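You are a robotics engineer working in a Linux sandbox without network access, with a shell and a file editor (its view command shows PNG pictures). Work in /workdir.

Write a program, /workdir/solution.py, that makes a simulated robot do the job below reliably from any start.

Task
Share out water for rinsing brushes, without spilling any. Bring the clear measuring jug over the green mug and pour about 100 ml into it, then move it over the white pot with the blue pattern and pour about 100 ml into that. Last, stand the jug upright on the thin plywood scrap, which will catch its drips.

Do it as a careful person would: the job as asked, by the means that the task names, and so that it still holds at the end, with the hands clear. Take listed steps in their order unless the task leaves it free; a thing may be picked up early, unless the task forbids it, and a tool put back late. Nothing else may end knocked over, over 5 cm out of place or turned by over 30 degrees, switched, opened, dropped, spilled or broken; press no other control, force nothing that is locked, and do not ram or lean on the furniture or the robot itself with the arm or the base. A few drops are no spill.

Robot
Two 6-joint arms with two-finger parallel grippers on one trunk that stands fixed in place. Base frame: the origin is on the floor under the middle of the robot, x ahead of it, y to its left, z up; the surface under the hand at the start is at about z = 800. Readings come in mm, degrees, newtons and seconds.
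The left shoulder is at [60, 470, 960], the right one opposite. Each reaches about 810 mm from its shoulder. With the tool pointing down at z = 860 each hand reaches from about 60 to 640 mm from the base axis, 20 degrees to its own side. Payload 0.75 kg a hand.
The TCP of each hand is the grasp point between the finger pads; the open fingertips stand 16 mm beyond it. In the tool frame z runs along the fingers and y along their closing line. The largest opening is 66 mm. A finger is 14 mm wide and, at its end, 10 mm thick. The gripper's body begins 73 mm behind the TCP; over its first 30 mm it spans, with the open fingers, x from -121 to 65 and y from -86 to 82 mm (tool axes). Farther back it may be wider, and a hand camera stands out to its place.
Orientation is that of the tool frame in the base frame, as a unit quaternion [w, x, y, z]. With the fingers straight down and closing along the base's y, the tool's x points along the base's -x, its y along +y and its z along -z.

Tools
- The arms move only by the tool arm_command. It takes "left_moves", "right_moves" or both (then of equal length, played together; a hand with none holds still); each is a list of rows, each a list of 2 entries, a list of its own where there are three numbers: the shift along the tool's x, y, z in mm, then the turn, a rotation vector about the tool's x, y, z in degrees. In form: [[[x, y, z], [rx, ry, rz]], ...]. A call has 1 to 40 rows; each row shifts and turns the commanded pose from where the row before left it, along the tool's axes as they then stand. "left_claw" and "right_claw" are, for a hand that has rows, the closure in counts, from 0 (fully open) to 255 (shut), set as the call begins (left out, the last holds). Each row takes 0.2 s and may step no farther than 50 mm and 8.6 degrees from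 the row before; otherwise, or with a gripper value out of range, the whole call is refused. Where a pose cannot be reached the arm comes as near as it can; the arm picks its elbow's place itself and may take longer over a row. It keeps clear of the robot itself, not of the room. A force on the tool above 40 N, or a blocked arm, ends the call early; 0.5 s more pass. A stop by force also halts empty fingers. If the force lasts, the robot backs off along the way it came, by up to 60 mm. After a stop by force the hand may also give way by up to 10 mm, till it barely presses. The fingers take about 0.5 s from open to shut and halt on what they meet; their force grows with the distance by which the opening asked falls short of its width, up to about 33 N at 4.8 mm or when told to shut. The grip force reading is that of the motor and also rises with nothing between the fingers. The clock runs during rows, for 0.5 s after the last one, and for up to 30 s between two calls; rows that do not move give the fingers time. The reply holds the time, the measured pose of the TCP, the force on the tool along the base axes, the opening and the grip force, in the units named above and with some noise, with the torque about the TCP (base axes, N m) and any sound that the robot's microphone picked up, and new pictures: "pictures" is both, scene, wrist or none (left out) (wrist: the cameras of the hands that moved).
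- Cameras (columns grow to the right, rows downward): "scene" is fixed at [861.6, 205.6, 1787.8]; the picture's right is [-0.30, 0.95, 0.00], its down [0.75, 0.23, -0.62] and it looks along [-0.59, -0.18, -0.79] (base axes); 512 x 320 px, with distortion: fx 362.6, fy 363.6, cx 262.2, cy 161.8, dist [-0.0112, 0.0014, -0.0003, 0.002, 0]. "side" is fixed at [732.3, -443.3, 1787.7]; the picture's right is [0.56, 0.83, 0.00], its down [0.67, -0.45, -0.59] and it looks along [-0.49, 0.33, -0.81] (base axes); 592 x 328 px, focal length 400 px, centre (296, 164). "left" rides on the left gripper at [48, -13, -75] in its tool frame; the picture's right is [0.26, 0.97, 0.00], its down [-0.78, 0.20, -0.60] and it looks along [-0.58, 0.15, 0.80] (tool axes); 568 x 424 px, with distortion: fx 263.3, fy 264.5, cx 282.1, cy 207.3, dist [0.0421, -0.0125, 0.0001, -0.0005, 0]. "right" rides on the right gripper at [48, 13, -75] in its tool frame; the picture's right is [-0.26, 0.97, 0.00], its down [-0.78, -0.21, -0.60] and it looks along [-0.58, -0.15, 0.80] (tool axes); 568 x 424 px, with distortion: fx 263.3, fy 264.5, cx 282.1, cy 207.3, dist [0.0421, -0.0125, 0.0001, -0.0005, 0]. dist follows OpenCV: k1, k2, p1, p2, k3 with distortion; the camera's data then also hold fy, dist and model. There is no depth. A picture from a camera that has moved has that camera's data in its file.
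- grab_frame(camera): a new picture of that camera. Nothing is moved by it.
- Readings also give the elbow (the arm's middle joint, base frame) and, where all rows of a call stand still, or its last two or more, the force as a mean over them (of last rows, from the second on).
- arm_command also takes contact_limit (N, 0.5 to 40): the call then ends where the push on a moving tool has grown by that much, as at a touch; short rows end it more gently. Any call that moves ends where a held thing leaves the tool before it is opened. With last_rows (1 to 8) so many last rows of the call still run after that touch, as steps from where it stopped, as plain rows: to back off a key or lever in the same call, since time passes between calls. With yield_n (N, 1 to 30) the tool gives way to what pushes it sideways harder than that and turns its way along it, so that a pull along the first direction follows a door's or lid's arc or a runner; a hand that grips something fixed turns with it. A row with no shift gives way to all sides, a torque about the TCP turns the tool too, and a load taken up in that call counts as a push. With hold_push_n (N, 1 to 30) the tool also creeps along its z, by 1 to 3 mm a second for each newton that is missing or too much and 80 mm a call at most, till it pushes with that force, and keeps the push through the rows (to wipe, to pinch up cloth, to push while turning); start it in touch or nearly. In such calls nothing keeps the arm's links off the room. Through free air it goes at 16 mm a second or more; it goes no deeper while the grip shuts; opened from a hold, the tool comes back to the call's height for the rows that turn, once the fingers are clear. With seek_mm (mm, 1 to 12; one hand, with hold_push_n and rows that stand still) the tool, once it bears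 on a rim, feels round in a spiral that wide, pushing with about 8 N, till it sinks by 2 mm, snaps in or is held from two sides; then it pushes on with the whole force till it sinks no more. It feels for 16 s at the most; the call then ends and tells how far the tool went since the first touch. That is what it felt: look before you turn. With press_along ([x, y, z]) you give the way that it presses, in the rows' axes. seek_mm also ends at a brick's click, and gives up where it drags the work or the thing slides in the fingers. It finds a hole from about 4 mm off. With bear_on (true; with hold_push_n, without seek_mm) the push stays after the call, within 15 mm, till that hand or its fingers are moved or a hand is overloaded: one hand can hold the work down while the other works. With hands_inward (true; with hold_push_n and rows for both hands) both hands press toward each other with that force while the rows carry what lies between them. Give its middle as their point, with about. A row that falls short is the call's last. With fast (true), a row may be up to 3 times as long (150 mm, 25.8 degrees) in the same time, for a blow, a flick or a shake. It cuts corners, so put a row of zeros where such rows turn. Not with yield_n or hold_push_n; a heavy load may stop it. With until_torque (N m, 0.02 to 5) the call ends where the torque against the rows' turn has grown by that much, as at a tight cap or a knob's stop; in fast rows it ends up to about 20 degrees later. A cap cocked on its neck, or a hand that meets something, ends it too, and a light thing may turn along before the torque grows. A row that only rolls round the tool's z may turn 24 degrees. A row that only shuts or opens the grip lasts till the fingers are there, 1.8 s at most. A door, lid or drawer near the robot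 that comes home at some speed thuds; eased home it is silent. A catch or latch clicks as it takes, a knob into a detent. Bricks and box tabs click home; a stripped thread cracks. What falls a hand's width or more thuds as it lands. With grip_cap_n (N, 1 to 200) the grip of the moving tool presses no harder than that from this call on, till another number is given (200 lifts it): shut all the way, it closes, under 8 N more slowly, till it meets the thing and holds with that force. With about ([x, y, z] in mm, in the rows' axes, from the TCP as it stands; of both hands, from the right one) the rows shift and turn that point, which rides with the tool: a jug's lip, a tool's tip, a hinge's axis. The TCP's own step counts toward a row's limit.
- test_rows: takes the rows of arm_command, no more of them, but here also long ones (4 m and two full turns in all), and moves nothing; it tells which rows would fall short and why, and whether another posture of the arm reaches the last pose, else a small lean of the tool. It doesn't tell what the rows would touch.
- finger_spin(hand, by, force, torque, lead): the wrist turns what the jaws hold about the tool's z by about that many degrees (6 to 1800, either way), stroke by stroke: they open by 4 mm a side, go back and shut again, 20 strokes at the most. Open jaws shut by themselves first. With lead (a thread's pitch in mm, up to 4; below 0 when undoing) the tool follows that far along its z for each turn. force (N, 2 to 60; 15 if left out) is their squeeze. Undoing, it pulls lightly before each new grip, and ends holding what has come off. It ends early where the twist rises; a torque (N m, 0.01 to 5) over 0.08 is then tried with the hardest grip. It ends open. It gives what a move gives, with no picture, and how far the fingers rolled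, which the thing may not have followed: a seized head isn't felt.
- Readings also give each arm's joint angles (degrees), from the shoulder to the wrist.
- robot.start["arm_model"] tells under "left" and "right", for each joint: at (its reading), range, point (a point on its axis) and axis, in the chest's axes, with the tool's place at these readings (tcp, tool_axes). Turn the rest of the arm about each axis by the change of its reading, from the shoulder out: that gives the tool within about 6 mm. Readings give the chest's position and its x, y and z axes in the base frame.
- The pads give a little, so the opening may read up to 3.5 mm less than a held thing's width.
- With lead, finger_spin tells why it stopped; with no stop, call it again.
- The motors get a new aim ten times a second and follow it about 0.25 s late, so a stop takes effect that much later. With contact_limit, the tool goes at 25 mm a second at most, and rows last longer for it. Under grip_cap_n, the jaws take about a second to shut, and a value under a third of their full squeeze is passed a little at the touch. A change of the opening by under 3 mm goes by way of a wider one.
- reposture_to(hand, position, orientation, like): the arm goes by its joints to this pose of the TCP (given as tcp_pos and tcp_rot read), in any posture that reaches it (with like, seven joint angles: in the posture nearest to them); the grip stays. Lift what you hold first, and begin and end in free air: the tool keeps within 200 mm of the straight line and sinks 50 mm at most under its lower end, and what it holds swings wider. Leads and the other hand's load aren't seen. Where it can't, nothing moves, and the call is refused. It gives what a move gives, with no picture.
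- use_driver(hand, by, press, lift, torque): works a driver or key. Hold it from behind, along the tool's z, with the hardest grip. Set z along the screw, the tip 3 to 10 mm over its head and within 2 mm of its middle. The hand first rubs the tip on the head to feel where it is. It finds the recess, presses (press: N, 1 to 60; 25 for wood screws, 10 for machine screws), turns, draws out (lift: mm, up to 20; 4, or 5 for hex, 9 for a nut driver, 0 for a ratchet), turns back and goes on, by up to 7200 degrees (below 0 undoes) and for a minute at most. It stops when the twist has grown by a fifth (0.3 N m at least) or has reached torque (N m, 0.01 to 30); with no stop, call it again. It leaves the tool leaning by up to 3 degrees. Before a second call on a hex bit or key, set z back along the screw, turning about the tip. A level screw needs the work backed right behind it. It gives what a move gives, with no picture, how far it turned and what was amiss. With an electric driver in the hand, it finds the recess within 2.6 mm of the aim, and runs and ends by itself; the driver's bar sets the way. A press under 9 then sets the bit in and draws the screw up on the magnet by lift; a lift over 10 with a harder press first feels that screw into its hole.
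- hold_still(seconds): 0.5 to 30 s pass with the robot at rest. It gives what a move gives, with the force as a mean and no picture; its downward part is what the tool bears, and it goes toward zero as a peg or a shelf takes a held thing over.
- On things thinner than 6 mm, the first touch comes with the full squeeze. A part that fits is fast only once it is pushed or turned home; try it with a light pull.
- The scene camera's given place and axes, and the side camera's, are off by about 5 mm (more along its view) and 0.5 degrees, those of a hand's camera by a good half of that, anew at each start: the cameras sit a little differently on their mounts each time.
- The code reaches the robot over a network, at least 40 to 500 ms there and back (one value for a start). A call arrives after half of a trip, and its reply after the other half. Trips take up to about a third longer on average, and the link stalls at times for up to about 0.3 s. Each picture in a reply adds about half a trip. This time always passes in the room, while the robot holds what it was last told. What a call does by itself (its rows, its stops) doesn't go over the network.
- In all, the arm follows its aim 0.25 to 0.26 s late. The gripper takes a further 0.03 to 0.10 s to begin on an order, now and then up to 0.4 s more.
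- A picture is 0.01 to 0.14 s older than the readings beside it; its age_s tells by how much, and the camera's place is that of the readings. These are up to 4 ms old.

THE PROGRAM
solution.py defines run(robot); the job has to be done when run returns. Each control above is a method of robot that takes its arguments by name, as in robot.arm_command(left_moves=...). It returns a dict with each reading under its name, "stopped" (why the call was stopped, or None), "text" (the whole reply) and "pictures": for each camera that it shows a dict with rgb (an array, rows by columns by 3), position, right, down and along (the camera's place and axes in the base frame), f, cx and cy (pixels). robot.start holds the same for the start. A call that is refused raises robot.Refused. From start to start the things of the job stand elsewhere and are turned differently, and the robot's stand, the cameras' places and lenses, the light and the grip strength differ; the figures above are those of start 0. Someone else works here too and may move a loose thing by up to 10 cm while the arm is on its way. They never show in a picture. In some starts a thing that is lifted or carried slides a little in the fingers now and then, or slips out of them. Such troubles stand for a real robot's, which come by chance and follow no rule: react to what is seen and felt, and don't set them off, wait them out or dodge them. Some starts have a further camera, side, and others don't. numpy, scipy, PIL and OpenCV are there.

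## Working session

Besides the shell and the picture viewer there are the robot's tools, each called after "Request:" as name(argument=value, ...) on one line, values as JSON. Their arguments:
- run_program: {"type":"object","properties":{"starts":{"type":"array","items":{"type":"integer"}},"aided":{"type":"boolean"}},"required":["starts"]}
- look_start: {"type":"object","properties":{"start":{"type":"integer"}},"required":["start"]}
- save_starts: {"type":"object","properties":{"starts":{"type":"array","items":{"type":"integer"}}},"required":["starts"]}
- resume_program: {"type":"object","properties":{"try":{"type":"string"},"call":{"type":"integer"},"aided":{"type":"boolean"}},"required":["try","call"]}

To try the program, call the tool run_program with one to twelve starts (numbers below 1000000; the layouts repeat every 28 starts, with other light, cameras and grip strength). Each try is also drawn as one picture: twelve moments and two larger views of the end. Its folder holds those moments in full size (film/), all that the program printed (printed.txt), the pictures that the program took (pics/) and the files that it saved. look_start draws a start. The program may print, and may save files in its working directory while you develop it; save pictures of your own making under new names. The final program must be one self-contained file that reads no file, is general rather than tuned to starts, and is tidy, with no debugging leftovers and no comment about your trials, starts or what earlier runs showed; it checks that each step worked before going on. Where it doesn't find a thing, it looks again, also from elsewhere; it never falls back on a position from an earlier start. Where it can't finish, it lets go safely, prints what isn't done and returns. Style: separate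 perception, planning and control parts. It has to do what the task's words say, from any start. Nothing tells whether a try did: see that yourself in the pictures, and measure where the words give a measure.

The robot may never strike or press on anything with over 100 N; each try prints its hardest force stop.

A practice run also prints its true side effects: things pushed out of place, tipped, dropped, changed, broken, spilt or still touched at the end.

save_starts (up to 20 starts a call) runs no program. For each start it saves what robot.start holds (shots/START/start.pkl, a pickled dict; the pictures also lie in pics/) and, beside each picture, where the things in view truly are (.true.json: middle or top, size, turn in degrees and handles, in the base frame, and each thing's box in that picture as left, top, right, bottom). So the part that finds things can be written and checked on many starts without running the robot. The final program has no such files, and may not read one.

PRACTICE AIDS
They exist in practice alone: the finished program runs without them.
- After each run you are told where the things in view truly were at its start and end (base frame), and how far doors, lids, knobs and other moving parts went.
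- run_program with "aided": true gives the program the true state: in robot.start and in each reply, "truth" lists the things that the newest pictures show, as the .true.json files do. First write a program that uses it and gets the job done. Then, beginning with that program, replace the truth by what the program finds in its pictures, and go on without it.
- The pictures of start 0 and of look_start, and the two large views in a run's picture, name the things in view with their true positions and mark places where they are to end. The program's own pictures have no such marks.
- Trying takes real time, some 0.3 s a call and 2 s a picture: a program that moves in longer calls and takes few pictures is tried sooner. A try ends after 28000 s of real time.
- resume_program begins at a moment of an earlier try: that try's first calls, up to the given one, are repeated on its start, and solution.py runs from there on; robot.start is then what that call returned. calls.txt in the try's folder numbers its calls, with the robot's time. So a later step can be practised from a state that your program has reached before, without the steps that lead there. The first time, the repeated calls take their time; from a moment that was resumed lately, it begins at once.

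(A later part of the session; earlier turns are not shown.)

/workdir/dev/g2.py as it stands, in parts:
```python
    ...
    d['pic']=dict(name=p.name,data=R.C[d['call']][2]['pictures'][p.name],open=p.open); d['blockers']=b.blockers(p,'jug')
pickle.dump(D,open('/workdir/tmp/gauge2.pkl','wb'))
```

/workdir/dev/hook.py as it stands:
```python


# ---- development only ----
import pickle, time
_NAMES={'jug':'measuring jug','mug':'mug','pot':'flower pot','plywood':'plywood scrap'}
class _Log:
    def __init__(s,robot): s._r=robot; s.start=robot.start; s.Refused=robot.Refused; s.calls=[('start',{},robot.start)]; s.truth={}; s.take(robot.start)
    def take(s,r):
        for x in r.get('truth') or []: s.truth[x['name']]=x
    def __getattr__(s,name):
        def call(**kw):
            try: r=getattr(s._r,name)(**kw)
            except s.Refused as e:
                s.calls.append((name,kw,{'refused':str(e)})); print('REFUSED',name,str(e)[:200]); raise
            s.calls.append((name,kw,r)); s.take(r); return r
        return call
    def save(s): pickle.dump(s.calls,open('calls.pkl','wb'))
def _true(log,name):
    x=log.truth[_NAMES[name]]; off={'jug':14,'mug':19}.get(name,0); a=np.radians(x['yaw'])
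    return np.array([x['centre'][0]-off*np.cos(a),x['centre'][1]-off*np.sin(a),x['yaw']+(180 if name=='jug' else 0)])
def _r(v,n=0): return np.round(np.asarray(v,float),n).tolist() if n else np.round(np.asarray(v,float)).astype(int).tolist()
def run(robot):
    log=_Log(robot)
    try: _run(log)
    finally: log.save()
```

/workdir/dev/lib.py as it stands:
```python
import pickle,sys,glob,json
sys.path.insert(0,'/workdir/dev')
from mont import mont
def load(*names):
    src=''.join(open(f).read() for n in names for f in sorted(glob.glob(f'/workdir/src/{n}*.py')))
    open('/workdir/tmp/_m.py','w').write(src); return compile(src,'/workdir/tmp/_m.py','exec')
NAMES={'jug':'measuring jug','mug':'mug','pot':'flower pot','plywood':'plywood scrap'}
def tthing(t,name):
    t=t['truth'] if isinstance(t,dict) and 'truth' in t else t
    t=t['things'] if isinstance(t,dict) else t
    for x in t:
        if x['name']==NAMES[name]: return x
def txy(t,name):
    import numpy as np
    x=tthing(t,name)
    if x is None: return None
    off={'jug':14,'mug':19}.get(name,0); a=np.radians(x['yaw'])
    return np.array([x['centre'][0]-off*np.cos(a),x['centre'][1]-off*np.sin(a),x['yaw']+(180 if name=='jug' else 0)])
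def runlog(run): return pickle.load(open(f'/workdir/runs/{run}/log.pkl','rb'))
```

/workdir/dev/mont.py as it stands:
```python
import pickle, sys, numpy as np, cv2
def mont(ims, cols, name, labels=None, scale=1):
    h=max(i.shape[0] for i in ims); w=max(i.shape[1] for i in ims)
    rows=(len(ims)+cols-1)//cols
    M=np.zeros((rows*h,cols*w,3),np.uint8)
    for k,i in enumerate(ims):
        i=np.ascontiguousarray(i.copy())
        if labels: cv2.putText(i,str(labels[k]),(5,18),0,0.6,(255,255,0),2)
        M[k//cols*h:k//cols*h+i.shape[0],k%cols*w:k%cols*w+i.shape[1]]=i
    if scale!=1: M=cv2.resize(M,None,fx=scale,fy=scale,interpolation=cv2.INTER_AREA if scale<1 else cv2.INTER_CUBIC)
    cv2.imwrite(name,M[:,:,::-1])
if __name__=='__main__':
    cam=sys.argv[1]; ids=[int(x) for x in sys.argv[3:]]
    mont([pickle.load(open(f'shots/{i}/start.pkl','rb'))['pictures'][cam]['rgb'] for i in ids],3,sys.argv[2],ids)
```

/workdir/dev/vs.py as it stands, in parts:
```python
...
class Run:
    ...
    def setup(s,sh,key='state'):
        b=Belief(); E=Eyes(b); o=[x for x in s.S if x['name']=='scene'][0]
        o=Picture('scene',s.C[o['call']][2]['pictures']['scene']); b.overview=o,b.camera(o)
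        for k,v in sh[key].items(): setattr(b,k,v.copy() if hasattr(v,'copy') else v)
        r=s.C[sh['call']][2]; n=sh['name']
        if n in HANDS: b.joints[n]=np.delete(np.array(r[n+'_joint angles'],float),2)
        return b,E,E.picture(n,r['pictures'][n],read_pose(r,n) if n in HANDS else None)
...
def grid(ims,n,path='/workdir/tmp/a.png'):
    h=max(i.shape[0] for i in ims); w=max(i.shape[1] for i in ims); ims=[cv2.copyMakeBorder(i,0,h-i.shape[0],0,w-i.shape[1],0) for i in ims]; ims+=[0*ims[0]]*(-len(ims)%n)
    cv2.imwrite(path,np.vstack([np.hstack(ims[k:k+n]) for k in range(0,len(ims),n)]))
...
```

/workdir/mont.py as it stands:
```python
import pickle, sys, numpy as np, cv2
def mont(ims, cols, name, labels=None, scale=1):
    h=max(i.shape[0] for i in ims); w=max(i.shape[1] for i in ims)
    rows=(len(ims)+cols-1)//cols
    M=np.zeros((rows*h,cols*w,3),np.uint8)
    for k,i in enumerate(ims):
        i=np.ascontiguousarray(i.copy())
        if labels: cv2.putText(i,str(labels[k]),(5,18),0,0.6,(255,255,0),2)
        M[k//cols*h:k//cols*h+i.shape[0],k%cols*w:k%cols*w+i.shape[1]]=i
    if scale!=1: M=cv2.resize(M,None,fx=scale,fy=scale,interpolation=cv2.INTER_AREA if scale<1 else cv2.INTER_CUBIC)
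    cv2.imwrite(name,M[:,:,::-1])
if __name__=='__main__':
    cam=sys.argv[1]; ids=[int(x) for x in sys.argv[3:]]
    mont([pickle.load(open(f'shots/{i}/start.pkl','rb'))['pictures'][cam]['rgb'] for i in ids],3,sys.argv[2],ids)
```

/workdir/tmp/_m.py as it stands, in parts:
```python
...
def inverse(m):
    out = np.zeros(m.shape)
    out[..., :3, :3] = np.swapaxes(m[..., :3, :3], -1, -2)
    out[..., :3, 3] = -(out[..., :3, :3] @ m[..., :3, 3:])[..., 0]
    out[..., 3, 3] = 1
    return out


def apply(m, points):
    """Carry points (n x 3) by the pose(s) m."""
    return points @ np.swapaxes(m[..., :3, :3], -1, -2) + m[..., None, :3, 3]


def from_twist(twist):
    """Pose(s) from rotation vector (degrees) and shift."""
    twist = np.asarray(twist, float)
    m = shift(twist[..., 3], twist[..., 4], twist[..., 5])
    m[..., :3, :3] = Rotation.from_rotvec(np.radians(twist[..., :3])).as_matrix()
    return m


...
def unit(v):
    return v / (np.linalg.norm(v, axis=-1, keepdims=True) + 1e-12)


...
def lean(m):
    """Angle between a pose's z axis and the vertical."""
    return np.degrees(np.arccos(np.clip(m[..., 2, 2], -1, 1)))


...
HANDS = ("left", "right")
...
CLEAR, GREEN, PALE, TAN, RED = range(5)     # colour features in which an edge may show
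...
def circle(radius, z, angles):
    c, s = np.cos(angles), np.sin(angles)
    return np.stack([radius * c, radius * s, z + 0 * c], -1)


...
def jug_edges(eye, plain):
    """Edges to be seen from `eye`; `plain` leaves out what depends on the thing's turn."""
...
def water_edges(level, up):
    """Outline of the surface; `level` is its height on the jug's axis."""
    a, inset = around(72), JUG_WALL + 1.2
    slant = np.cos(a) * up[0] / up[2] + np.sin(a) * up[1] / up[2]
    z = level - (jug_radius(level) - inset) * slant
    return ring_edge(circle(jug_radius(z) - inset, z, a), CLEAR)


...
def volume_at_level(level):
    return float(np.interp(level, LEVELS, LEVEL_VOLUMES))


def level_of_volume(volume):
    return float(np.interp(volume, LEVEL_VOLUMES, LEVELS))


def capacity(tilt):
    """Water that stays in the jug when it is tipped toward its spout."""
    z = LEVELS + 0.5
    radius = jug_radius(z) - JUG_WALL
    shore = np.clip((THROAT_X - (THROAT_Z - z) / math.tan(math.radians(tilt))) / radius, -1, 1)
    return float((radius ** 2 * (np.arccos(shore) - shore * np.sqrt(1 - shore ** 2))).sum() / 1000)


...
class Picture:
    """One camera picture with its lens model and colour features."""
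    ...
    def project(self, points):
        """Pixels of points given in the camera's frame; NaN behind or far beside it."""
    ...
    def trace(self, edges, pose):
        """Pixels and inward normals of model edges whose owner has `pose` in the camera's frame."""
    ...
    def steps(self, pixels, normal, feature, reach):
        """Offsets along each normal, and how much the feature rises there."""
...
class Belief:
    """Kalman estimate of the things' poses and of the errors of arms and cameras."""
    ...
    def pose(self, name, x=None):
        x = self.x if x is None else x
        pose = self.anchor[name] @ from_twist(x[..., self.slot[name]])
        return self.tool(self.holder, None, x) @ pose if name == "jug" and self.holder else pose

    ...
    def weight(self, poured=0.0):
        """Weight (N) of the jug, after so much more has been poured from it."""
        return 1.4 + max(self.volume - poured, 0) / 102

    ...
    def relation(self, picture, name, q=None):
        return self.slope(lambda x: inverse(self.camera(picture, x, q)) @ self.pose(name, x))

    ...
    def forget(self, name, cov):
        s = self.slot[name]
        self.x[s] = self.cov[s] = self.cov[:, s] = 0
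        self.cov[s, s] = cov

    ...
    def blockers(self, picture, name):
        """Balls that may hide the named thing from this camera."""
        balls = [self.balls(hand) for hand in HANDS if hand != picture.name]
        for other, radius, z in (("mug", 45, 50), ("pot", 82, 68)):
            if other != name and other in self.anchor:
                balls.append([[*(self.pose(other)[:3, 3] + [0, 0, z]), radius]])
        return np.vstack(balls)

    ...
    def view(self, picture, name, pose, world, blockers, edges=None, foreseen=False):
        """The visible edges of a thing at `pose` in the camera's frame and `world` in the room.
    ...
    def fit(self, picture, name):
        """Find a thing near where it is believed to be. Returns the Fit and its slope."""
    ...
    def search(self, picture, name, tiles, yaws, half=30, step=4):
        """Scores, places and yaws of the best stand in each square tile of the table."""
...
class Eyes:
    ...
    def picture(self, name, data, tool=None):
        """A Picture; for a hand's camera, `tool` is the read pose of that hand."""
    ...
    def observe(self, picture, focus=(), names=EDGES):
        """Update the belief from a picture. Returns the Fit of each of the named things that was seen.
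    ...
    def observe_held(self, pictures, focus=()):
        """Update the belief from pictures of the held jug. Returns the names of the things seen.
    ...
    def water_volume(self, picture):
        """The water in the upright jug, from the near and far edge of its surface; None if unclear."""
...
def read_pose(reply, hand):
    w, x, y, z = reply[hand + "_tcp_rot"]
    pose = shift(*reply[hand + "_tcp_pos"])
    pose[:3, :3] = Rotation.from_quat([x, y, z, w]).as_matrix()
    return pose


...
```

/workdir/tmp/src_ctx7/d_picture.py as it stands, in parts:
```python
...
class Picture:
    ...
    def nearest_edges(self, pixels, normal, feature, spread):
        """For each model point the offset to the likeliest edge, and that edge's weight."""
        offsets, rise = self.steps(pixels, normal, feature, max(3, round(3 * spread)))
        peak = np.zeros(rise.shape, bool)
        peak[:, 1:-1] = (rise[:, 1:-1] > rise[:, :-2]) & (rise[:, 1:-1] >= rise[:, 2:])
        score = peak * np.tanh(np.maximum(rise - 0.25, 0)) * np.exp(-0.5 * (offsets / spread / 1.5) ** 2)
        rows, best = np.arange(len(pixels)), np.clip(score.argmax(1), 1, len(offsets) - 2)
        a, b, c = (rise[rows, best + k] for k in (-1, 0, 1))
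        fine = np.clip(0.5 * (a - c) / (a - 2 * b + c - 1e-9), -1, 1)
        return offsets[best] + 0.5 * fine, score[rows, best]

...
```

View /workdir/tmp/a.png

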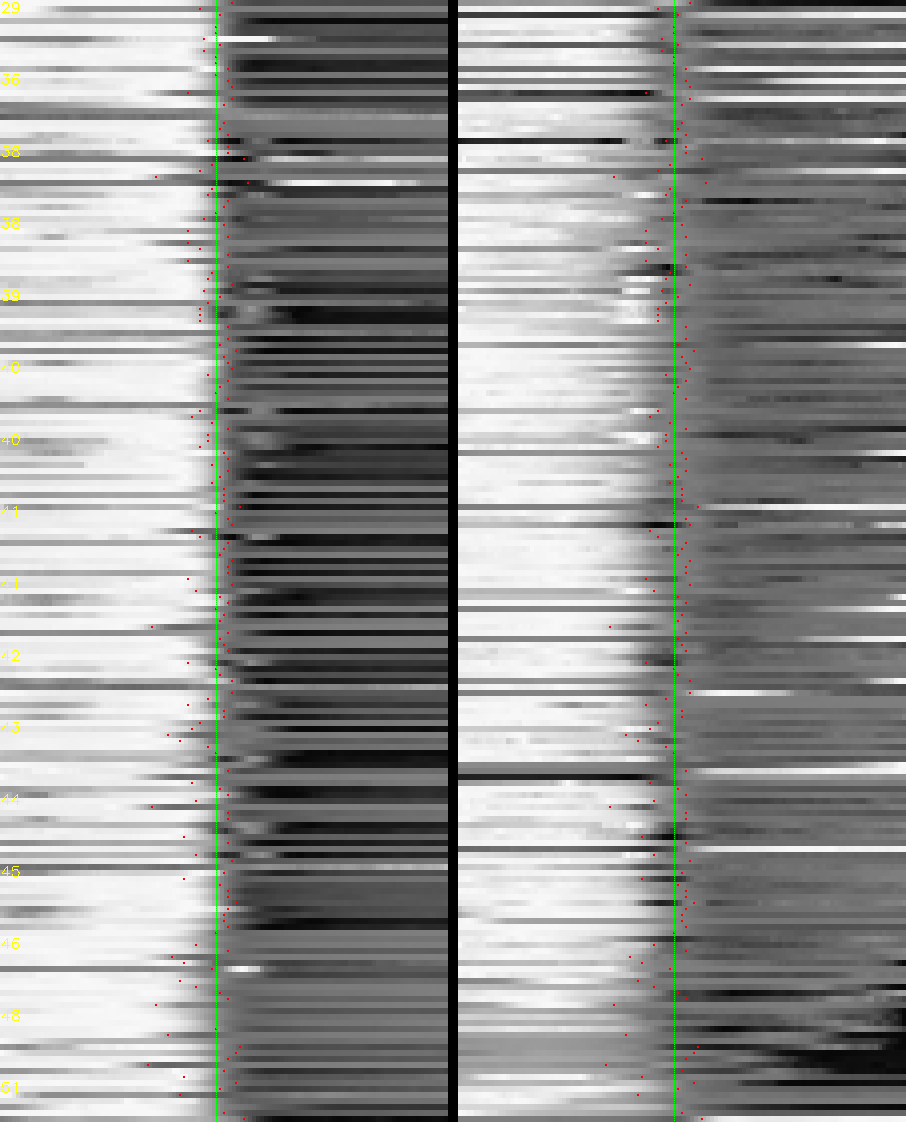

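```bash
cd /workdir/dev; cat > g4.py <<'E'
from vs import *
D=pickle.load(open('/workdir/tmp/gauge2.pkl','rb')); ims=[]
for a in sys.argv[1:]:
    run,c=a.split(':'); d=[d for d in D if d['run'].endswith('start'+run) and d['call']==int(c)][-1]
    p=Picture(d['pic']['name'],d['pic']['data']); pose=d['pose']; eye=inverse(pose)[:3,3]; z=3.5
    im=cv2.resize(np.clip(p.rgb[...,::-1]*1.6,0,255).astype(np.uint8),None,fx=z,fy=z,interpolation=cv2.INTER_CUBIC)
    for P,col in ((water_edges(43.5,d['world'][2,:3])[::2,:3],(255,0,255)),(jug_edges(eye,False)[:,:3],(0,255,255))):
        for px in p.project(apply(pose,P)): cv2.circle(im,tuple(np.rint((px+.5)*z-.5).astype(int).tolist()),1,col,-1)
    c0=p.project(apply(pose,np.array([[0,0,72.],[0,0,100]])))*z; ang=np.degrees(np.arctan2(*(c0[1]-c0[0])))
    M=cv2.getRotationMatrix2D(tuple(c0[0].tolist()),180-ang,1); M[:,2]+=np.array([350,480])-c0[0]
    im=cv2.warpAffine(im,M,(700,840)); cv2.putText(im,f"{a} {d['vol'] or 0:.0f} {d['share']:.2f}/{d['exp']:.0f}",(5,20),0,.6,(0,255,0),2); ims.append(im)
grid(ims,2)
E
python g4.py 104:22 104:26; sed -n 1,45p ../runs/040_start104/trace.txt | cut -c1-150 | grep obs
```

```text
   7           obs scene mug:0.91/76 plywood:0.96/70 pot:0.91/75 jug:0.94/83
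   8           obs side mug:0.88/76 plywood:0.99/70 pot:0.94/72 jug:0.98/87
   3           obs left plywood:0.82/60 jug:0.92/24
   4           obs right pot:0.96/50 jug:0.93/57
  10           obs left mug:0.65/94 jug:0.97/36
  12           obs left plywood:0.84/70
  15           obs right pot:0.97/61
  17           obs right pot:0.92/54 jug:0.86/105
  19           obs right pot:0.86/46 jug:0.65/128
  22           obs right mug:0.83/63 plywood:0.96/70 jug:0.8/148
  24           obs right mug:0.76/55 plywood:0.97/70 jug:0.79/159
  26           obs right mug:0.81/94 plywood:1.0/70 jug:0.81/150
  28           obs right mug:0.82/85 plywood:0.91/70 jug:0.74/162
  33             obs right mug:0.9/48 plywood:0.95/38 pot:0.92/39 jug:0.89/154
  36             obs scene mug:0.92/96 plywood:0.96/70 pot:0.87/75 jug:0.77/111
  37             obs side mug:0.9/82 plywood:0.99/70 pot:0.96/71 jug:0.99/115
  38             obs right mug:0.73/66 jug:0.78/34
  41             obs scene mug:0.93/96 plywood:0.96/70 pot:0.87/75 jug:0.78/109
  42             obs side mug:0.9/82 plywood:0.99/70 pot:0.95/71 jug:0.99/116
  43             obs right mug:0.67/82 plywood:0.94/70 jug:0.54/46
```

View /workdir/tmp/a.png

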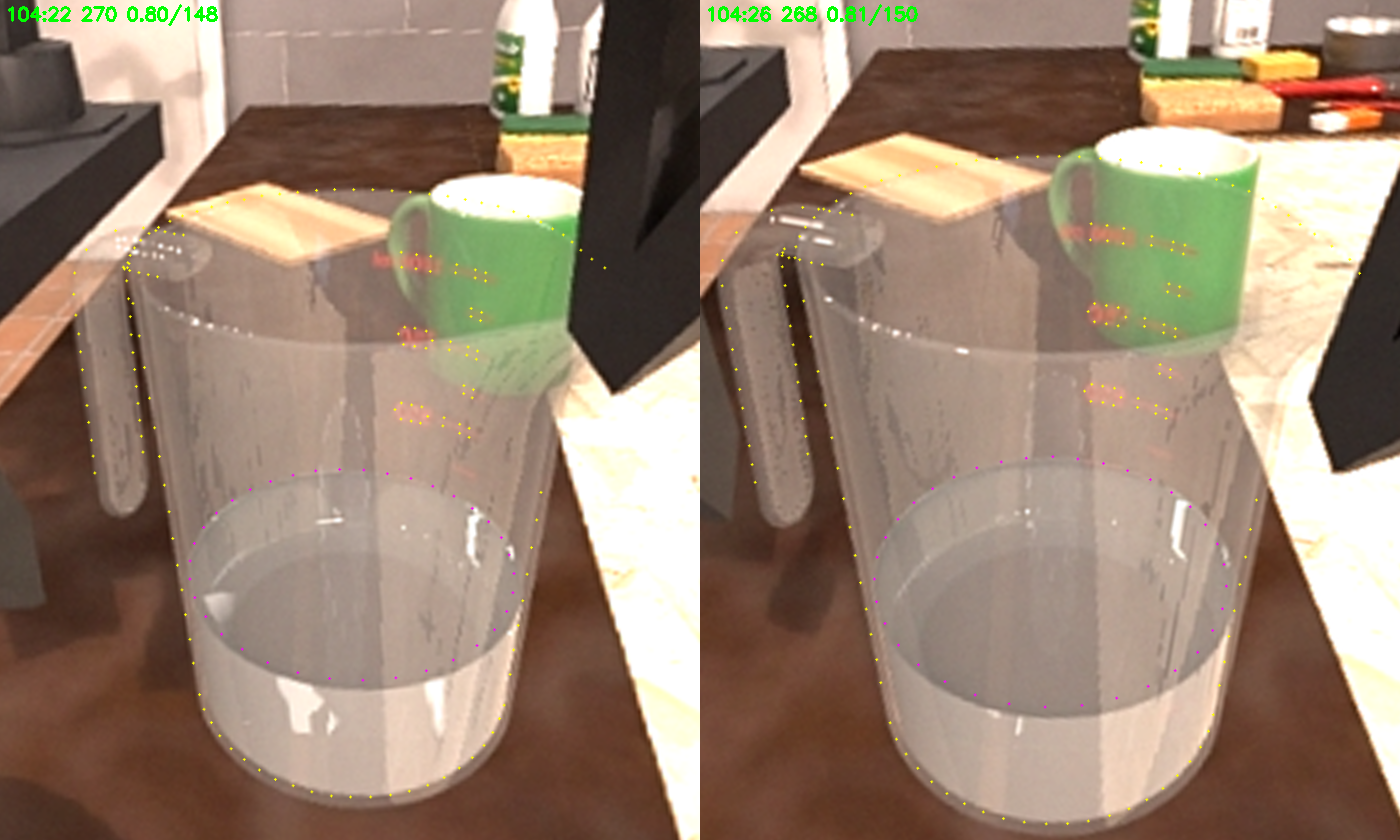

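```bash
cd /workdir/dev; cat lib.py; cat > g5.py <<'E'
# replay the looks before the first pick-up with the present source; gauge each water picture
from vs import *
import re
exec(open(sys.argv[1]).read())
out=[]
for run in [r for a in sys.argv[3:] for r in sorted(glob.glob(f'/workdir/runs/{a}*'))]:
    name=run.split('/')[-1]
    try: R=Run(name)
    except FileNotFoundError: continue
    L=open(run+'/trace.txt').read().split('\n'); end=int([l for l in L if 'next_leg' in l][0].split()[0])
    S=[x for x in R.S if x['call']<end]; b,E,p=R.setup(S[0]); res=[]
    for sh in S:
        b.joints=dict(sh['state']['joints']); b.opening=dict(sh['state']['opening']); r=R.C[sh['call']][2]; n=sh['name']
        if n in HANDS: b.joints[n]=np.delete(np.array(r[n+'_joint angles'],float),2)
        p=E.picture(n,r['pictures'][n],read_pose(r,n) if n in HANDS else None)
        if sh['kind']=='obs': E.observe(p,sh['focus'])
        else:
            f=b.fit(p,'jug')[0]; move=from_twist(f.twist)
            out.append(dict(run=name,call=sh['call'],pose=b.relation(p,'jug')[0]@move,world=b.pose('jug')@move,vol=E.water_volume(p),old=sh['volume'],tilt=None,share=f.share,exp=f.expected,pic=dict(name=n,data=r['pictures'][n],open=p.open),blockers=b.blockers(p,'jug')))
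pickle.dump(out,open(f'/workdir/tmp/{sys.argv[2]}.pkl','wb'))
v=np.array([d['vol'] or np.nan for d in out]); o=np.array([d['old'] or np.nan for d in out])
print(sys.argv[1],len(v),'new',np.isnan(v).sum(),np.nanmean(v).round(1),np.nanstd(v).round(1),'old',np.isnan(o).sum(),np.nanmean(o).round(1),np.nanstd(o).round(1),'share',np.mean([d['share'] for d in out]).round(3))
print([(d['run'][-3:],round(d['vol'])) for d in out if d['vol'] and abs(d['vol']-np.nanmedian(v))>18])
E
echo > m0.py; cat > m1.py <<'E'
def nearest_edges(self, pixels, normal, feature, spread):
    offsets, rise = self.steps(pixels, normal, feature, max(3, round(3 * spread)) + 2)
    peak = np.zeros(rise.shape, bool)
    peak[:, 1:-1] = (rise[:, 1:-1] > rise[:, :-2]) & (rise[:, 1:-1] >= rise[:, 2:])
    strength = peak * np.tanh(np.maximum(rise - 0.25, 0))
    outside = np.max([np.pad(strength, ((0, 0), (k, 0)))[:, :-k] for k in range(3, 10)], 0)
    score = strength * (1 - outside * (feature == CLEAR)[:, None]) * np.exp(-0.5 * (offsets / spread / 1.5) ** 2)
    rows, best = np.arange(len(pixels)), np.clip(score.argmax(1), 1, len(offsets) - 2)
    a, b, c = (rise[rows, best + k] for k in (-1, 0, 1))
    fine = np.clip(0.5 * (a - c) / (a - 2 * b + c - 1e-9), -1, 1)
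    return offsets[best] + 0.5 * fine, score[rows, best]
Picture.nearest_edges=nearest_edges
E
export OMP_NUM_THREADS=1 OPENBLAS_NUM_THREADS=1; (time python g5.py m0.py gm0 035 037 038 040) 2>&1 | grep -v "^$\|user\|sys" & python g5.py m1.py gm1 035 037 038 040; wait
```

```text
import pickle,sys,glob,json
sys.path.insert(0,'/workdir/dev')
from mont import mont
def load(*names):
    src=''.join(open(f).read() for n in names for f in sorted(glob.glob(f'/workdir/src/{n}*.py')))
    open('/workdir/tmp/_m.py','w').write(src); return compile(src,'/workdir/tmp/_m.py','exec')
NAMES={'jug':'measuring jug','mug':'mug','pot':'flower pot','plywood':'plywood scrap'}
def tthing(t,name):
    t=t['truth'] if isinstance(t,dict) and 'truth' in t else t
    t=t['things'] if isinstance(t,dict) else t
    for x in t:
        if x['name']==NAMES[name]: return x
def txy(t,name):
    import numpy as np
    x=tthing(t,name)
    if x is None: return None
    off={'jug':14,'mug':19}.get(name,0); a=np.radians(x['yaw'])
    return np.array([x['centre'][0]-off*np.cos(a),x['centre'][1]-off*np.sin(a),x['yaw']+(180 if name=='jug' else 0)])
def runlog(run): return pickle.load(open(f'/workdir/runs/{run}/log.pkl','rb'))
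m0.py 168 new 22 298.7 10.0 old 22 298.7 10.0 share 0.786
[('t79', 282), ('t89', 284), ('t89', 284), ('t77', 278), ('t77', 276), ('t94', 270), ('t94', 282), ('t97', 284), ('104', 270), ('104', 266), ('104', 268), ('104', 268), ('105', 276), ('110', 284)]
real	2m55.586s
m1.py 168 new 18 300.6 7.7 old 22 298.7 10.0 share 0.779
[('t79', 284), ('t89', 284), ('t89', 284), ('t94', 270), ('t97', 284), ('110', 284)]
```

```bash
cd /workdir/dev; cat > g6.py <<'E'
from vs import *
import os
def profiles(f):
    D=pickle.load(open(f'/workdir/tmp/{f}.pkl','rb')); b=Belief(); out=[]
    for d in D:
        if not d['vol']: continue
        p=Picture(d['pic']['name'],d['pic']['data']); p.open=d['pic']['open']; pose,world=d['pose'],d['world']; toward=unit(inverse(pose)[:2,3])
        L=level_of_volume(d['vol'])+np.arange(-6,6.01,.25); P=[]
        for level in L:
            v=b.view(p,'jug',pose,world,d['blockers'],water_edges(level,world[2,:3]))
            r=np.array([p.steps(v.pixels,v.normal,np.full(len(v.edges),ft),0)[1][:,0] for ft in (CLEAR,PALE,RED)]); n=unit(v.edges[:,:2])@toward
            P.append([[np.median(r[k,arc]) if arc.sum()>3 else 0 for k in range(3)] for arc in (n>.45,n<-.45)])
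        out.append(dict(run=d['run'],call=d['call'],vol=d['vol'],tilt=d['tilt'],L=L,P=np.array(P)))
    return out
for f in sys.argv[1:]:
    path=f'/workdir/tmp/{f}_p.pkl'
    if not os.path.exists(path): pickle.dump(profiles(f),open(path,'wb'))
    O=pickle.load(open(path,'rb'))
    def est(o,arc,k,sign,w):
        s=o['P'][:,arc,k]; s=np.abs(s) if sign==0 else sign*s; m=np.abs(o['L']-o['L'].mean())<=w
        return volume_at_level(o['L'][m][s[m].argmax()])
    for stage,sel in (('start',[o for o in O if o['tilt'] is None]),('mug',[o for o in O if o['tilt'] and o['tilt']<68]),('pot',[o for o in O if o['tilt'] and o['tilt']>=68])):
        if not sel: continue
        ref=np.array([capacity(o['tilt']) if o['tilt'] else 300 for o in sel])
        def show(n,v): e=np.array(v)-ref; print(f,stage,len(sel),n,e.mean().round(1),e.std().round(1),'pct',np.percentile(e,[0,5,50,95,100]).round())
        show('now',[o['vol'] for o in sel])
        for name,a in (('near pale abs 2',(0,1,0,2)),('near pale abs 4',(0,1,0,4)),('near pale - 4',(0,1,-1,4)),('far pale abs 4',(1,1,0,4))): show(name,[est(o,*a) for o in sel])
E
python g6.py gm1 & python g6.py gauge2; wait
```

```text
gm1 start 150 now 0.6 7.7 pct [-30. -14.   2.  10.  17.]
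gm1 start 150 near pale abs 2 -2.8 7.9 pct [-30. -14.  -4.  12.  27.]
gm1 start 150 near pale abs 4 -2.3 8.9 pct [-30. -13.  -4.  17.  33.]
gm1 start 150 near pale - 4 -2.8 8.4 pct [-30. -13.  -4.  14.  33.]
gm1 start 150 far pale abs 4 -2.2 11.2 pct [-34. -20.   0.  14.  27.]
gauge2 start 165 now -0.9 9.9 pct [-34. -18.   2.  10.  17.]
gauge2 start 165 near pale abs 2 -4.5 10.6 pct [-48. -26.  -4.  12.  27.]
gauge2 start 165 near pale abs 4 -4.0 11.7 pct [-48. -29.  -4.  17.  31.]
gauge2 start 165 near pale - 4 -4.4 11.3 pct [-48. -29.  -4.  14.  31.]
gauge2 start 165 far pale abs 4 -2.9 11.2 pct [-42. -22.  -2.  14.  21.]
gauge2 mug 46 now -7.0 11.0 pct [-36. -32.  -4.   6.  11.]
gauge2 mug 46 near pale abs 2 -7.9 12.0 pct [-36. -31.  -4.   8.  11.]
gauge2 mug 46 near pale abs 4 -10.1 14.3 pct [-36. -32.  -5.   8.  14.]
gauge2 mug 46 near pale - 4 -11.0 13.9 pct [-36. -32.  -6.   8.  19.]
gauge2 mug 46 far pale abs 4 -8.8 13.7 pct [-40. -33.  -8.  14.  18.]
gauge2 pot 46 now -5.3 10.1 pct [-28. -20.  -4.  10.  24.]
gauge2 pot 46 near pale abs 2 -4.5 11.8 pct [-39. -19.  -5.  13.  22.]
gauge2 pot 46 near pale abs 4 -3.4 13.6 pct [-43. -24.  -3.  19.  22.]
gauge2 pot 46 near pale - 4 -6.6 17.1 pct [-43. -39.  -4.  13.  52.]
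gauge2 pot 46 far pale abs 4 -13.7 12.8 pct [-48. -38. -14.   6.  15.]
```

```bash
cd /workdir/dev; cat > m2.py <<'E'
def nearest_edges(self, pixels, normal, feature, spread):
    offsets, rise = self.steps(pixels, normal, feature, max(3, round(3 * spread)) + 2)
    peak = np.zeros(rise.shape, bool)
    peak[:, 1:-1] = (rise[:, 1:-1] > rise[:, :-2]) & (rise[:, 1:-1] >= rise[:, 2:])
    strength = peak * np.tanh(np.maximum(rise - 0.25, 0))
    if self.name in HANDS:
        outside = np.max([np.pad(strength, ((0, 0), (k, 0)))[:, :-k] for k in range(3, 10)], 0)
        strength = strength * (1 - outside * (feature == CLEAR)[:, None])
    score = strength * np.exp(-0.5 * (offsets / spread / 1.5) ** 2)
    rows, best = np.arange(len(pixels)), np.clip(score.argmax(1), 1, len(offsets) - 2)
    a, b, c = (rise[rows, best + k] for k in (-1, 0, 1))
    fine = np.clip(0.5 * (a - c) / (a - 2 * b + c - 1e-9), -1, 1)
    return offsets[best] + 0.5 * fine, score[rows, best]
Picture.nearest_edges=nearest_edges
E
cat > g7.py <<'E'
# replay every look of whole runs with a changed fit, following the recorded changes of state
from vs import *
import re
exec(open(sys.argv[1]).read())
G=[];H=[]
for run in [r for a in sys.argv[3:] for r in sorted(glob.glob(f'/workdir/runs/{a}*'))]:
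    name=run.split('/')[-1]
    try: R=Run(name)
    except FileNotFoundError: continue
    L=open(run+'/trace.txt').read().split('\n'); pours=[(int(l.split()[0]),float(re.search(r'-> ([\d.]+)',l)[1])) for l in L if re.search(r' pour\(.*-> [\d.]+',l)]
    T=[];truth={}
    for c in R.C:
        for x in c[2].get('truth') or []: truth[x['name']]=x
        T.append(dict(truth))
    b,E,p=R.setup(R.S[0]); prev=R.S[0]['state']; groups=[]
    for sh in R.S:
        if groups and sh['kind']=='obs' and sh['state'] is groups[-1][0]['state']: groups[-1].append(sh)
        else: groups.append([sh])
    for g in groups:
        sh=g[0]; st=sh['state']; b.joints=dict(st['joints']); b.opening=dict(st['opening']); b.volume=st['volume']
        for n in st['anchor']:
            if n not in prev['anchor'] or not np.allclose(prev['anchor'][n],st['anchor'][n]) or n=='jug' and st['holder']!=b.holder:
                b.anchor[n]=st['anchor'][n]; s=b.slot[n]; b.forget(n,st['cov'][s,s]); b.x[s]=st['x'][s]; (b.unturned.add if n in st['unturned'] else b.unturned.discard)(n)
            elif n=='jug' and st['holder']: s=b.slot[n]; b.cov[s,s]+=st['cov'][s,s]-prev['cov'][s,s]
        b.holder=st['holder']; prev=g[-1].get('after',st); ps=[]
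        for x in g:
            r=R.C[x['call']][2]; n=x['name']; ps.append(E.picture(n,r['pictures'][n],read_pose(r,n) if n in HANDS else None))
        if sh['kind']=='level':
            done=[t for c,t in pours if c<sh['call']]; G.append(dict(run=name,call=sh['call'],vol=E.water_volume(ps[0]),old=sh['volume'],tilt=done[-1] if done else None))
        elif not b.holder:
            E.observe(ps[0],sh['focus'])
        else:
            seen=E.observe_held(ps,sh['focus']); t=T[g[-1]['call']].get('measuring jug'); J=b.pose('jug')
            H.append(dict(run=name,call=sh['call'],seen='jug' in seen,share=b.fit(ps[0],'jug')[0].share,lean=float(lean(J)),true=t and t['tilt'],err=t and apply(J,np.array([[-14.3,0,72.5]]))[0]-t['centre']))
pickle.dump((G,H),open(f'/workdir/tmp/{sys.argv[2]}.pkl','wb'))
E
cat > g8.py <<'E'
from vs import *
for f in sys.argv[1:]:
    G,H=pickle.load(open(f'/workdir/tmp/{f}.pkl','rb'))
    for stage,sel in (('start',[o for o in G if o['tilt'] is None]),('mug',[o for o in G if o['tilt'] and o['tilt']<68]),('pot',[o for o in G if o['tilt'] and o['tilt']>=68])):
        ok=[o for o in sel if o['vol']]; e=np.array([o['vol']-(capacity(o['tilt']) if o['tilt'] else 300) for o in ok])
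        print(f,stage,len(ok),'of',len(sel),e.mean().round(1),e.std().round(1),[(o['run'].split('start')[1]+':'+str(o['call']),round(x)) for o,x in zip(ok,e) if abs(x)>20])
    t=[h for h in H if h['true'] is not None]; e=np.array([h['err'] for h in t]); d=np.array([h['lean']-h['true'] for h in t if h['true']>45])
    print('  held',len(H),'unseen',sum(not h['seen'] for h in H),'share',np.mean([h['share'] for h in H]).round(3),'err rms',np.sqrt((e**2).mean(0)).round(2),'max',np.abs(e).max(0),'tilt',d.mean().round(2),d.std().round(2))
E
export OMP_NUM_THREADS=1 OPENBLAS_NUM_THREADS=1; (python g7.py m0.py h0 035 040 & python g7.py m2.py h2 035 040; wait; python g8.py h0 h2) 2>&1 | tail -20
```

```text
h0 start 66 of 95 -4.2 12.0 [('80:19', 21), ('101:26', -44), ('101:29', -26), ('104:22', -24), ('104:24', -34), ('104:26', -36), ('104:28', -30)]
h0 mug 19 of 24 -7.6 12.1 [('81:77', -32), ('81:83', -40)]
h0 pot 19 of 23 -4.2 11.4 [('102:206', 24), ('106:191', -26)]
  held 336 unseen 2 share 0.65 err rms [3.3 2.1 2.3] max [18.1 10.2 13.4] tilt 0.05 0.75
h2 start 64 of 95 -0.4 8.3 [('80:19', 21)]
h2 mug 18 of 24 -5.2 7.7 [('81:77', -21)]
h2 pot 20 of 23 -4.1 11.9 [('102:206', 24), ('105:168', -24), ('106:191', -28)]
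  held 336 unseen 3 share 0.628 err rms [3.1 2.  1.9] max [18.3  9.1 10.1] tilt -0.11 0.48
```

```bash
cd /workdir; python - <<'E'
def sub(f,a,b):
    s=open('src/'+f).read(); assert s.count(a)==1,(f,a,s.count(a)); open('src/'+f,'w').write(s.replace(a,b))
sub('d_picture.py','''        """For each model point the offset to the likeliest edge, and that edge's weight."""
        offsets, rise = self.steps(pixels, normal, feature, max(3, round(3 * spread)))
''','''        """For each model point the offset to the likeliest edge, and that edge's weight.

        From close by, the water shows as a second edge just inside the jug's wall: the outer one counts.
        """
        offsets, rise = self.steps(pixels, normal, feature, max(3, round(3 * spread)) + 2)
''')
sub('d_picture.py','''        score = peak * np.tanh(np.maximum(rise - 0.25, 0)) * np.exp(-0.5 * (offsets / spread / 1.5) ** 2)
''','''        strength = peak * np.tanh(np.maximum(rise - 0.25, 0))
        if self.name in HANDS:
            outside = np.max([np.pad(strength, ((0, 0), (k, 0)))[:, :-k] for k in range(3, 10)], 0)
            strength *= 1 - outside * (feature == CLEAR)[:, None]
        score = strength * np.exp(-0.5 * (offsets / spread / 1.5) ** 2)
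''')
E
dev/build.sh hook.py y1.py
```

```text
(no output)
```

Request:
run_program(starts=[112,113,114,115,116,117,118,119,120,121,122,123])

```text
start 112: the program ran to its end; ended at 696 s after 296 calls; force stops 0; side effects: none; picture: runs/041_start112/film.png
truly, at the start (base frame, mm): measuring jug middle [461.0, -144.0, 872.0], turned -28.0 degrees; mug middle [299.0, -4.0, 847.0], turned 93.0 degrees; flower pot middle [378.0, -413.0, 863.0], turned -159.0 degrees; plywood scrap middle [312.0, 184.0, 803.0], turned 150.0 degrees; spray bottle middle [516.0, 665.0, 935.0], turned -80.0 degrees; sponge middle [526.0, 490.0, 816.0]; sanding block middle [526.0, 385.0, 815.0], turned -172.0 degrees
truly, at the end (base frame, mm): measuring jug middle [340.0, 174.0, 878.0], turned -16.0 degrees; mug middle [299.0, -4.0, 847.0], turned 93.0 degrees; flower pot middle [378.0, -413.0, 863.0], turned -159.0 degrees; plywood scrap middle [312.0, 184.0, 803.0], turned 150.0 degrees; spray bottle middle [516.0, 665.0, 935.0], turned -80.0 degrees
truly, parts that move: spray bottle trigger turns from 0 (shut) to 20 (open) degrees: -0 at the start, -0 to -0 on the way, -0 at the end; measuring tape hook slides from 0 (shut) to 50 (open) mm: 50 at the start, 50 to 50 on the way, 50 at the end; measuring tape slides from 0 (shut) to 50 (open) mm: 50 at the start, 44 to 50 on the way, 50 at the end; tape release button slides from 0 (shut) to 3 (open) mm: -0 at the start, -0 to -0 on the way, -0 at the end
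Trying again, because the jug has slid too far in the fingers.
The mug has had about 102 ml.
The pot has had about 98 ml.
The jug stands on the plywood.
DBG t 696.1 calls 297 cpu 55

start 113: the program ran to its end; ended at 443 s after 178 calls; force stops 0; side effects: none; picture: runs/041_start113/film.png
truly, at the start (base frame, mm): measuring jug middle [457.0, -185.0, 872.0], turned 104.0 degrees; mug middle [504.0, 59.0, 847.0], turned -69.0 degrees; flower pot middle [416.0, -515.0, 863.0], turned 177.0 degrees; plywood scrap middle [336.0, 112.0, 803.0], turned 89.0 degrees; spray bottle trigger middle [583.0, 667.0, 1025.0], turned to -0.0 degrees (shut 0.0, open 20.0); spray bottle middle [590.0, 630.0, 935.0], turned -80.0 degrees
truly, at the end (base frame, mm): measuring jug middle [326.0, 107.0, 878.0], turned -150.0 degrees; mug middle [504.0, 59.0, 847.0], turned -69.0 degrees; flower pot middle [416.0, -515.0, 863.0], turned 177.0 degrees; plywood scrap middle [336.0, 112.0, 803.0], turned 89.0 degrees
truly, parts that move: spray bottle trigger turns from 0 (shut) to 20 (open) degrees: -0 at the start, -0 to -0 on the way, -0 at the end; measuring tape hook slides from 0 (shut) to 50 (open) mm: 50 at the start, 50 to 50 on the way, 50 at the end; measuring tape slides from 0 (shut) to 50 (open) mm: 50 at the start, 44 to 50 on the way, 50 at the end
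The mug has had about 96 ml.
The pot has had about 105 ml.
The jug stands on the plywood.
DBG t 442.6 calls 179 cpu 47

start 114: the program ran to its end; ended at 403 s after 138 calls; force stops 0; side effects: none; picture: runs/041_start114/film.png
truly, at the start (base frame, mm): measuring jug middle [462.0, -87.0, 872.0], turned 121.0 degrees; mug middle [421.0, 134.0, 847.0], turned -80.0 degrees; flower pot middle [377.0, -433.0, 863.0], turned 90.0 degrees; plywood scrap middle [298.0, 170.0, 803.0], turned -90.0 degrees
truly, at the end (base frame, mm): measuring jug middle [285.0, 161.0, 878.0], turned -151.0 degrees; mug middle [421.0, 134.0, 847.0], turned -80.0 degrees; flower pot middle [377.0, -433.0, 863.0], turned 90.0 degrees; plywood scrap middle [298.0, 170.0, 803.0], turned -90.0 degrees
truly, parts that move: measuring tape hook slides from 0 (shut) to 50 (open) mm: 50 at the start, 50 to 50 on the way, 50 at the end; measuring tape slides from 0 (shut) to 50 (open) mm: 50 at the start, 44 to 50 on the way, 50 at the end; spray bottle trigger turns from 0 (shut) to 20 (open) degrees: -0 at the start, -0 to -0 on the way, -0 at the end
The mug has had about 106 ml.
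The pot has had about 98 ml.
The jug stands on the plywood.
DBG t 403.0 calls 139 cpu 50

start 115: the program ran to its end; ended at 651 s after 231 calls; force stops 0; side effects: none; picture: runs/041_start115/film.png
truly, at the start (base frame, mm): measuring jug middle [515.0, -109.0, 872.0], turned 46.0 degrees; mug middle [411.0, 54.0, 847.0], turned 5.0 degrees; flower pot middle [510.0, -333.0, 863.0], turned 99.0 degrees; plywood scrap middle [431.0, 253.0, 803.0], turned -179.0 degrees
truly, at the end (base frame, mm): measuring jug middle [414.0, 251.0, 878.0], turned 180.0 degrees; mug middle [411.0, 54.0, 847.0], turned 5.0 degrees; flower pot middle [510.0, -333.0, 863.0], turned 99.0 degrees; plywood scrap middle [431.0, 253.0, 803.0], turned -179.0 degrees
truly, parts that move: measuring tape hook slides from 0 (shut) to 50 (open) mm: 50 at the start, 50 to 50 on the way, 50 at the end; measuring tape slides from 0 (shut) to 50 (open) mm: 50 at the start, 44 to 50 on the way, 50 at the end; spray bottle trigger turns from 0 (shut) to 20 (open) degrees: -0 at the start, -0 to -0 on the way, -0 at the end
The mug has had about 95 ml.
The pot has had about 100 ml.
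The jug stands on the plywood.
DBG t 651.0 calls 232 cpu 48

start 116: the program ran to its end; ended at 729 s after 320 calls; force stops 0; side effects: none; picture: runs/041_start116/film.png
truly, at the start (base frame, mm): measuring jug middle [452.0, -61.0, 872.0], turned 163.0 degrees; mug middle [435.0, 120.0, 847.0], turned -77.0 degrees; flower pot middle [514.0, -278.0, 863.0], turned -146.0 degrees; plywood scrap middle [386.0, 325.0, 803.0], turned 30.0 degrees
truly, at the end (base frame, mm): measuring jug middle [377.0, 320.0, 878.0], turned -165.0 degrees; mug middle [435.0, 120.0, 847.0], turned -77.0 degrees; flower pot middle [514.0, -278.0, 863.0], turned -146.0 degrees; plywood scrap middle [386.0, 325.0, 803.0], turned 30.0 degrees
truly, parts that move: measuring tape hook slides from 0 (shut) to 50 (open) mm: 50 at the start, 50 to 50 on the way, 50 at the end; measuring tape slides from 0 (shut) to 50 (open) mm: 50 at the start, 44 to 50 on the way, 44 at the end
Trying again, because the jug has slid too far in the fingers.
Trying again, because the jug has slid too far in the fingers.
The mug has had about 96 ml.
The pot has had about 104 ml.
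The jug stands on the plywood.
DBG t 728.8 calls 321 cpu 60

start 117: the program ran to its end; ended at 408 s after 169 calls; force stops 0; side effects: none; picture: runs/041_start117/film.png
truly, at the start (base frame, mm): measuring jug middle [446.0, -126.0, 872.0], turned -68.0 degrees; mug middle [427.0, 132.0, 847.0], turned 92.0 degrees; flower pot middle [298.0, -395.0, 863.0], turned 77.0 degrees; plywood scrap middle [274.0, 67.0, 803.0], turned 86.0 degrees
truly, at the end (base frame, mm): measuring jug middle [277.0, 58.0, 878.0], turned -74.0 degrees; mug middle [427.0, 132.0, 847.0], turned 92.0 degrees; flower pot middle [298.0, -395.0, 863.0], turned 77.0 degrees; plywood scrap middle [274.0, 67.0, 803.0], turned 86.0 degrees; spray bottle middle [540.0, 639.0, 935.0], turned -80.0 degrees
truly, parts that move: measuring tape slides from 0 (shut) to 50 (open) mm: 50 at the start, 44 to 50 on the way, 50 at the end; measuring tape hook slides from 0 (shut) to 50 (open) mm: 50 at the start, 50 to 50 on the way, 50 at the end; spray bottle trigger turns from 0 (shut) to 20 (open) degrees: -0 at the start, -0 to -0 on the way, -0 at the end
The mug has had about 95 ml.
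The pot has had about 98 ml.
The jug stands on the plywood.
DBG t 407.6 calls 170 cpu 43

start 118: the program ran to its end; ended at 506 s after 223 calls; force stops 0; side effects: none; picture: runs/041_start118/film.png
truly, at the start (base frame, mm): measuring jug middle [393.0, -169.0, 872.0], turned -125.0 degrees; mug middle [500.0, 182.0, 847.0], turned 113.0 degrees; flower pot middle [502.0, -383.0, 863.0], turned -178.0 degrees; plywood scrap middle [313.0, 163.0, 803.0], turned 114.0 degrees
truly, at the end (base frame, mm): measuring jug middle [323.0, 153.0, 878.0], turned -61.0 degrees; mug middle [500.0, 182.0, 847.0], turned 113.0 degrees; flower pot middle [502.0, -383.0, 863.0], turned -177.0 degrees; plywood scrap middle [313.0, 163.0, 803.0], turned 114.0 degrees
truly, parts that move: measuring tape slides from 0 (shut) to 50 (open) mm: 50 at the start, 44 to 50 on the way, 50 at the end; measuring tape hook slides from 0 (shut) to 50 (open) mm: 50 at the start, 50 to 50 on the way, 50 at the end
The mug has had about 95 ml.
The pot has had about 107 ml.
The jug stands on the plywood.
DBG t 506.0 calls 224 cpu 59

start 119: the program ran to its end; ended at 487 s after 176 calls; force stops 0; side effects: none; picture: runs/041_start119/film.png
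truly, at the start (base frame, mm): measuring jug middle [336.0, -74.0, 872.0], turned 148.0 degrees; mug middle [364.0, 106.0, 847.0], turned -98.0 degrees; flower pot middle [483.0, -357.0, 863.0], turned 147.0 degrees; plywood scrap middle [398.0, 290.0, 803.0], turned -45.0 degrees
truly, at the end (base frame, mm): measuring jug middle [386.0, 285.0, 878.0], turned -179.0 degrees; mug middle [364.0, 106.0, 847.0], turned -98.0 degrees; flower pot middle [483.0, -357.0, 863.0], turned 147.0 degrees; plywood scrap middle [398.0, 290.0, 803.0], turned -45.0 degrees
truly, parts that move: measuring tape hook slides from 0 (shut) to 50 (open) mm: 50 at the start, 50 to 50 on the way, 50 at the end; measuring tape slides from 0 (shut) to 50 (open) mm: 50 at the start, 50 to 50 on the way, 50 at the end
The mug has had about 101 ml.
The pot has had about 116 ml.
The jug stands on the plywood.
DBG t 487.0 calls 177 cpu 48

start 120: the program ran to its end; ended at 505 s after 222 calls; force stops 0; side effects: none; picture: runs/041_start120/film.png
truly, at the start (base frame, mm): measuring jug middle [444.0, -99.0, 872.0], turned -141.0 degrees; mug middle [496.0, 207.0, 847.0], turned -153.0 degrees; flower pot middle [464.0, -382.0, 863.0], turned -158.0 degrees; plywood scrap middle [310.0, 145.0, 803.0], turned -75.0 degrees
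truly, at the end (base frame, mm): measuring jug middle [303.0, 138.0, 878.0], turned -151.0 degrees; mug middle [496.0, 207.0, 847.0], turned -153.0 degrees; flower pot middle [464.0, -382.0, 863.0], turned -158.0 degrees; plywood scrap middle [310.0, 145.0, 803.0], turned -75.0 degrees
truly, parts that move: measuring tape slides from 0 (shut) to 50 (open) mm: 50 at the start, 44 to 50 on the way, 50 at the end; measuring tape hook slides from 0 (shut) to 50 (open) mm: 50 at the start, 50 to 50 on the way, 50 at the end
The mug has had about 95 ml.
The pot has had about 97 ml.
The jug stands on the plywood.
DBG t 505.3 calls 223 cpu 53

start 121: the program ran to its end; ended at 333 s after 152 calls; force stops 11, the hardest at 40 N; side effects: none; picture: runs/041_start121/film.png
truly, at the start (base frame, mm): measuring jug middle [338.0, -114.0, 872.0], turned -151.0 degrees; mug middle [419.0, 63.0, 847.0], turned 172.0 degrees; flower pot middle [504.0, -359.0, 863.0], turned -104.0 degrees; plywood scrap middle [387.0, 242.0, 803.0], turned 152.0 degrees
truly, at the end (base frame, mm): measuring jug middle [341.0, -93.0, 872.0], turned -150.0 degrees; mug middle [419.0, 63.0, 847.0], turned 172.0 degrees; flower pot middle [504.0, -359.0, 863.0], turned -104.0 degrees; plywood scrap middle [387.0, 242.0, 803.0], turned 152.0 degrees
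truly, parts that move: measuring tape slides from 0 (shut) to 50 (open) mm: 50 at the start, 44 to 50 on the way, 50 at the end; measuring tape hook slides from 0 (shut) to 50 (open) mm: 50 at the start, 50 to 50 on the way, 50 at the end
Trying again, because the jug did not come down to its stand.
Trying again, because the right arm was stopped: stopped in row 5 (right hand): the force on the tool passed its limit at 40 N (the readings are from after the stop); the commanded pose is now the measured one.
Trying again, because the right arm was stopped: stopped in row 3 (right hand): the force on the tool passed its limit at 40 N (the readings are from after the stop); the commanded pose is now the measured one.
Trying again, because the right arm was stopped: stopped in row 4 (right hand): the force on the tool passed its limit at 40 N (the readings are from after the stop); the commanded pose is now the measured one.
Trying again, because the right arm was stopped: stopped in row 4 (right hand): the force on the tool passed its limit at 40 N (the readings are from after the stop); the commanded pose is now the measured one.
Trying again, because the right arm was stopped: stopped in row 4 (right hand): the force on the tool passed its limit at 40 N (the readings are from after the stop); the commanded pose is now the measured one.
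Trying again, because the right arm was stopped: stopped in row 4 (right hand): the force on the tool passed its limit at 40 N (the readings are from after the stop); the commanded pose is now the measured one.
Trying again, because the right arm was stopped: stopped in row 3 (right hand): the force on the tool passed its limit at 40 N (the readings are from after the stop); the commanded pose is now the measured one.
Trying again, because the right arm was stopped: stopped in row 4 (right hand): the force on the tool passed its limit at 40 N (the readings are from after the stop); the commanded pose is now the measured one.
Trying again, because the right arm was stopped: stopped in row 4 (right hand): the force on the tool passed its limit at 40 N (the readings are from after the stop); the commanded pose is now the measured one.
Stopping, because the right arm was stopped: stopped in row 5 (right hand): the force on the tool passed its limit at 40 N (the readings are from after the stop); the commanded pose is now the measured one.
The mug has had about 96 ml.
The pot has had about 108 ml.
Not done: standing the jug on the plywood.
DBG t 332.5 calls 153 cpu 38

start 122: the program ran to its end; ended at 583 s after 246 calls; force stops 0; side effects: none; picture: runs/041_start122/film.png
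truly, at the start (base frame, mm): measuring jug middle [552.0, -117.0, 872.0], turned 164.0 degrees; mug middle [497.0, 45.0, 847.0], turned 162.0 degrees; flower pot middle [433.0, -325.0, 863.0], turned -120.0 degrees; plywood scrap middle [348.0, 159.0, 803.0], turned -91.0 degrees
truly, at the end (base frame, mm): measuring jug middle [352.0, 143.0, 878.0], turned -75.0 degrees; mug middle [497.0, 45.0, 847.0], turned 162.0 degrees; flower pot middle [433.0, -325.0, 863.0], turned -120.0 degrees; plywood scrap middle [348.0, 159.0, 803.0], turned -91.0 degrees
truly, parts that move: measuring tape hook slides from 0 (shut) to 50 (open) mm: 50 at the start, 50 to 50 on the way, 50 at the end; measuring tape slides from 0 (shut) to 50 (open) mm: 50 at the start, 0 to 50 on the way, 50 at the end
Trying again, because the jug has slid too far in the fingers.
The mug has had about 92 ml.
The pot has had about 100 ml.
The jug stands on the plywood.
DBG t 582.7 calls 247 cpu 58

start 123: the program ran to its end; ended at 287 s after 126 calls; force stops 0; side effects: none; picture: runs/041_start123/film.png
truly, at the start (base frame, mm): measuring jug middle [309.0, -61.0, 872.0], turned 100.0 degrees; mug middle [510.0, 73.0, 847.0], turned -50.0 degrees; flower pot middle [517.0, -347.0, 863.0], turned 82.0 degrees; plywood scrap middle [324.0, 154.0, 803.0], turned -64.0 degrees
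truly, at the end (base frame, mm): measuring jug middle [313.0, 144.0, 878.0], turned -150.0 degrees; mug middle [510.0, 73.0, 847.0], turned -50.0 degrees; flower pot middle [517.0, -347.0, 863.0], turned 82.0 degrees; plywood scrap middle [324.0, 154.0, 803.0], turned -65.0 degrees
truly, parts that move: measuring tape slides from 0 (shut) to 50 (open) mm: 50 at the start, 44 to 50 on the way, 50 at the end; measuring tape hook slides from 0 (shut) to 50 (open) mm: 50 at the start, 50 to 50 on the way, 50 at the end
The mug has had about 92 ml.
The pot has had about 102 ml.
The jug stands on the plywood.
DBG t 287.1 calls 127 cpu 34
```

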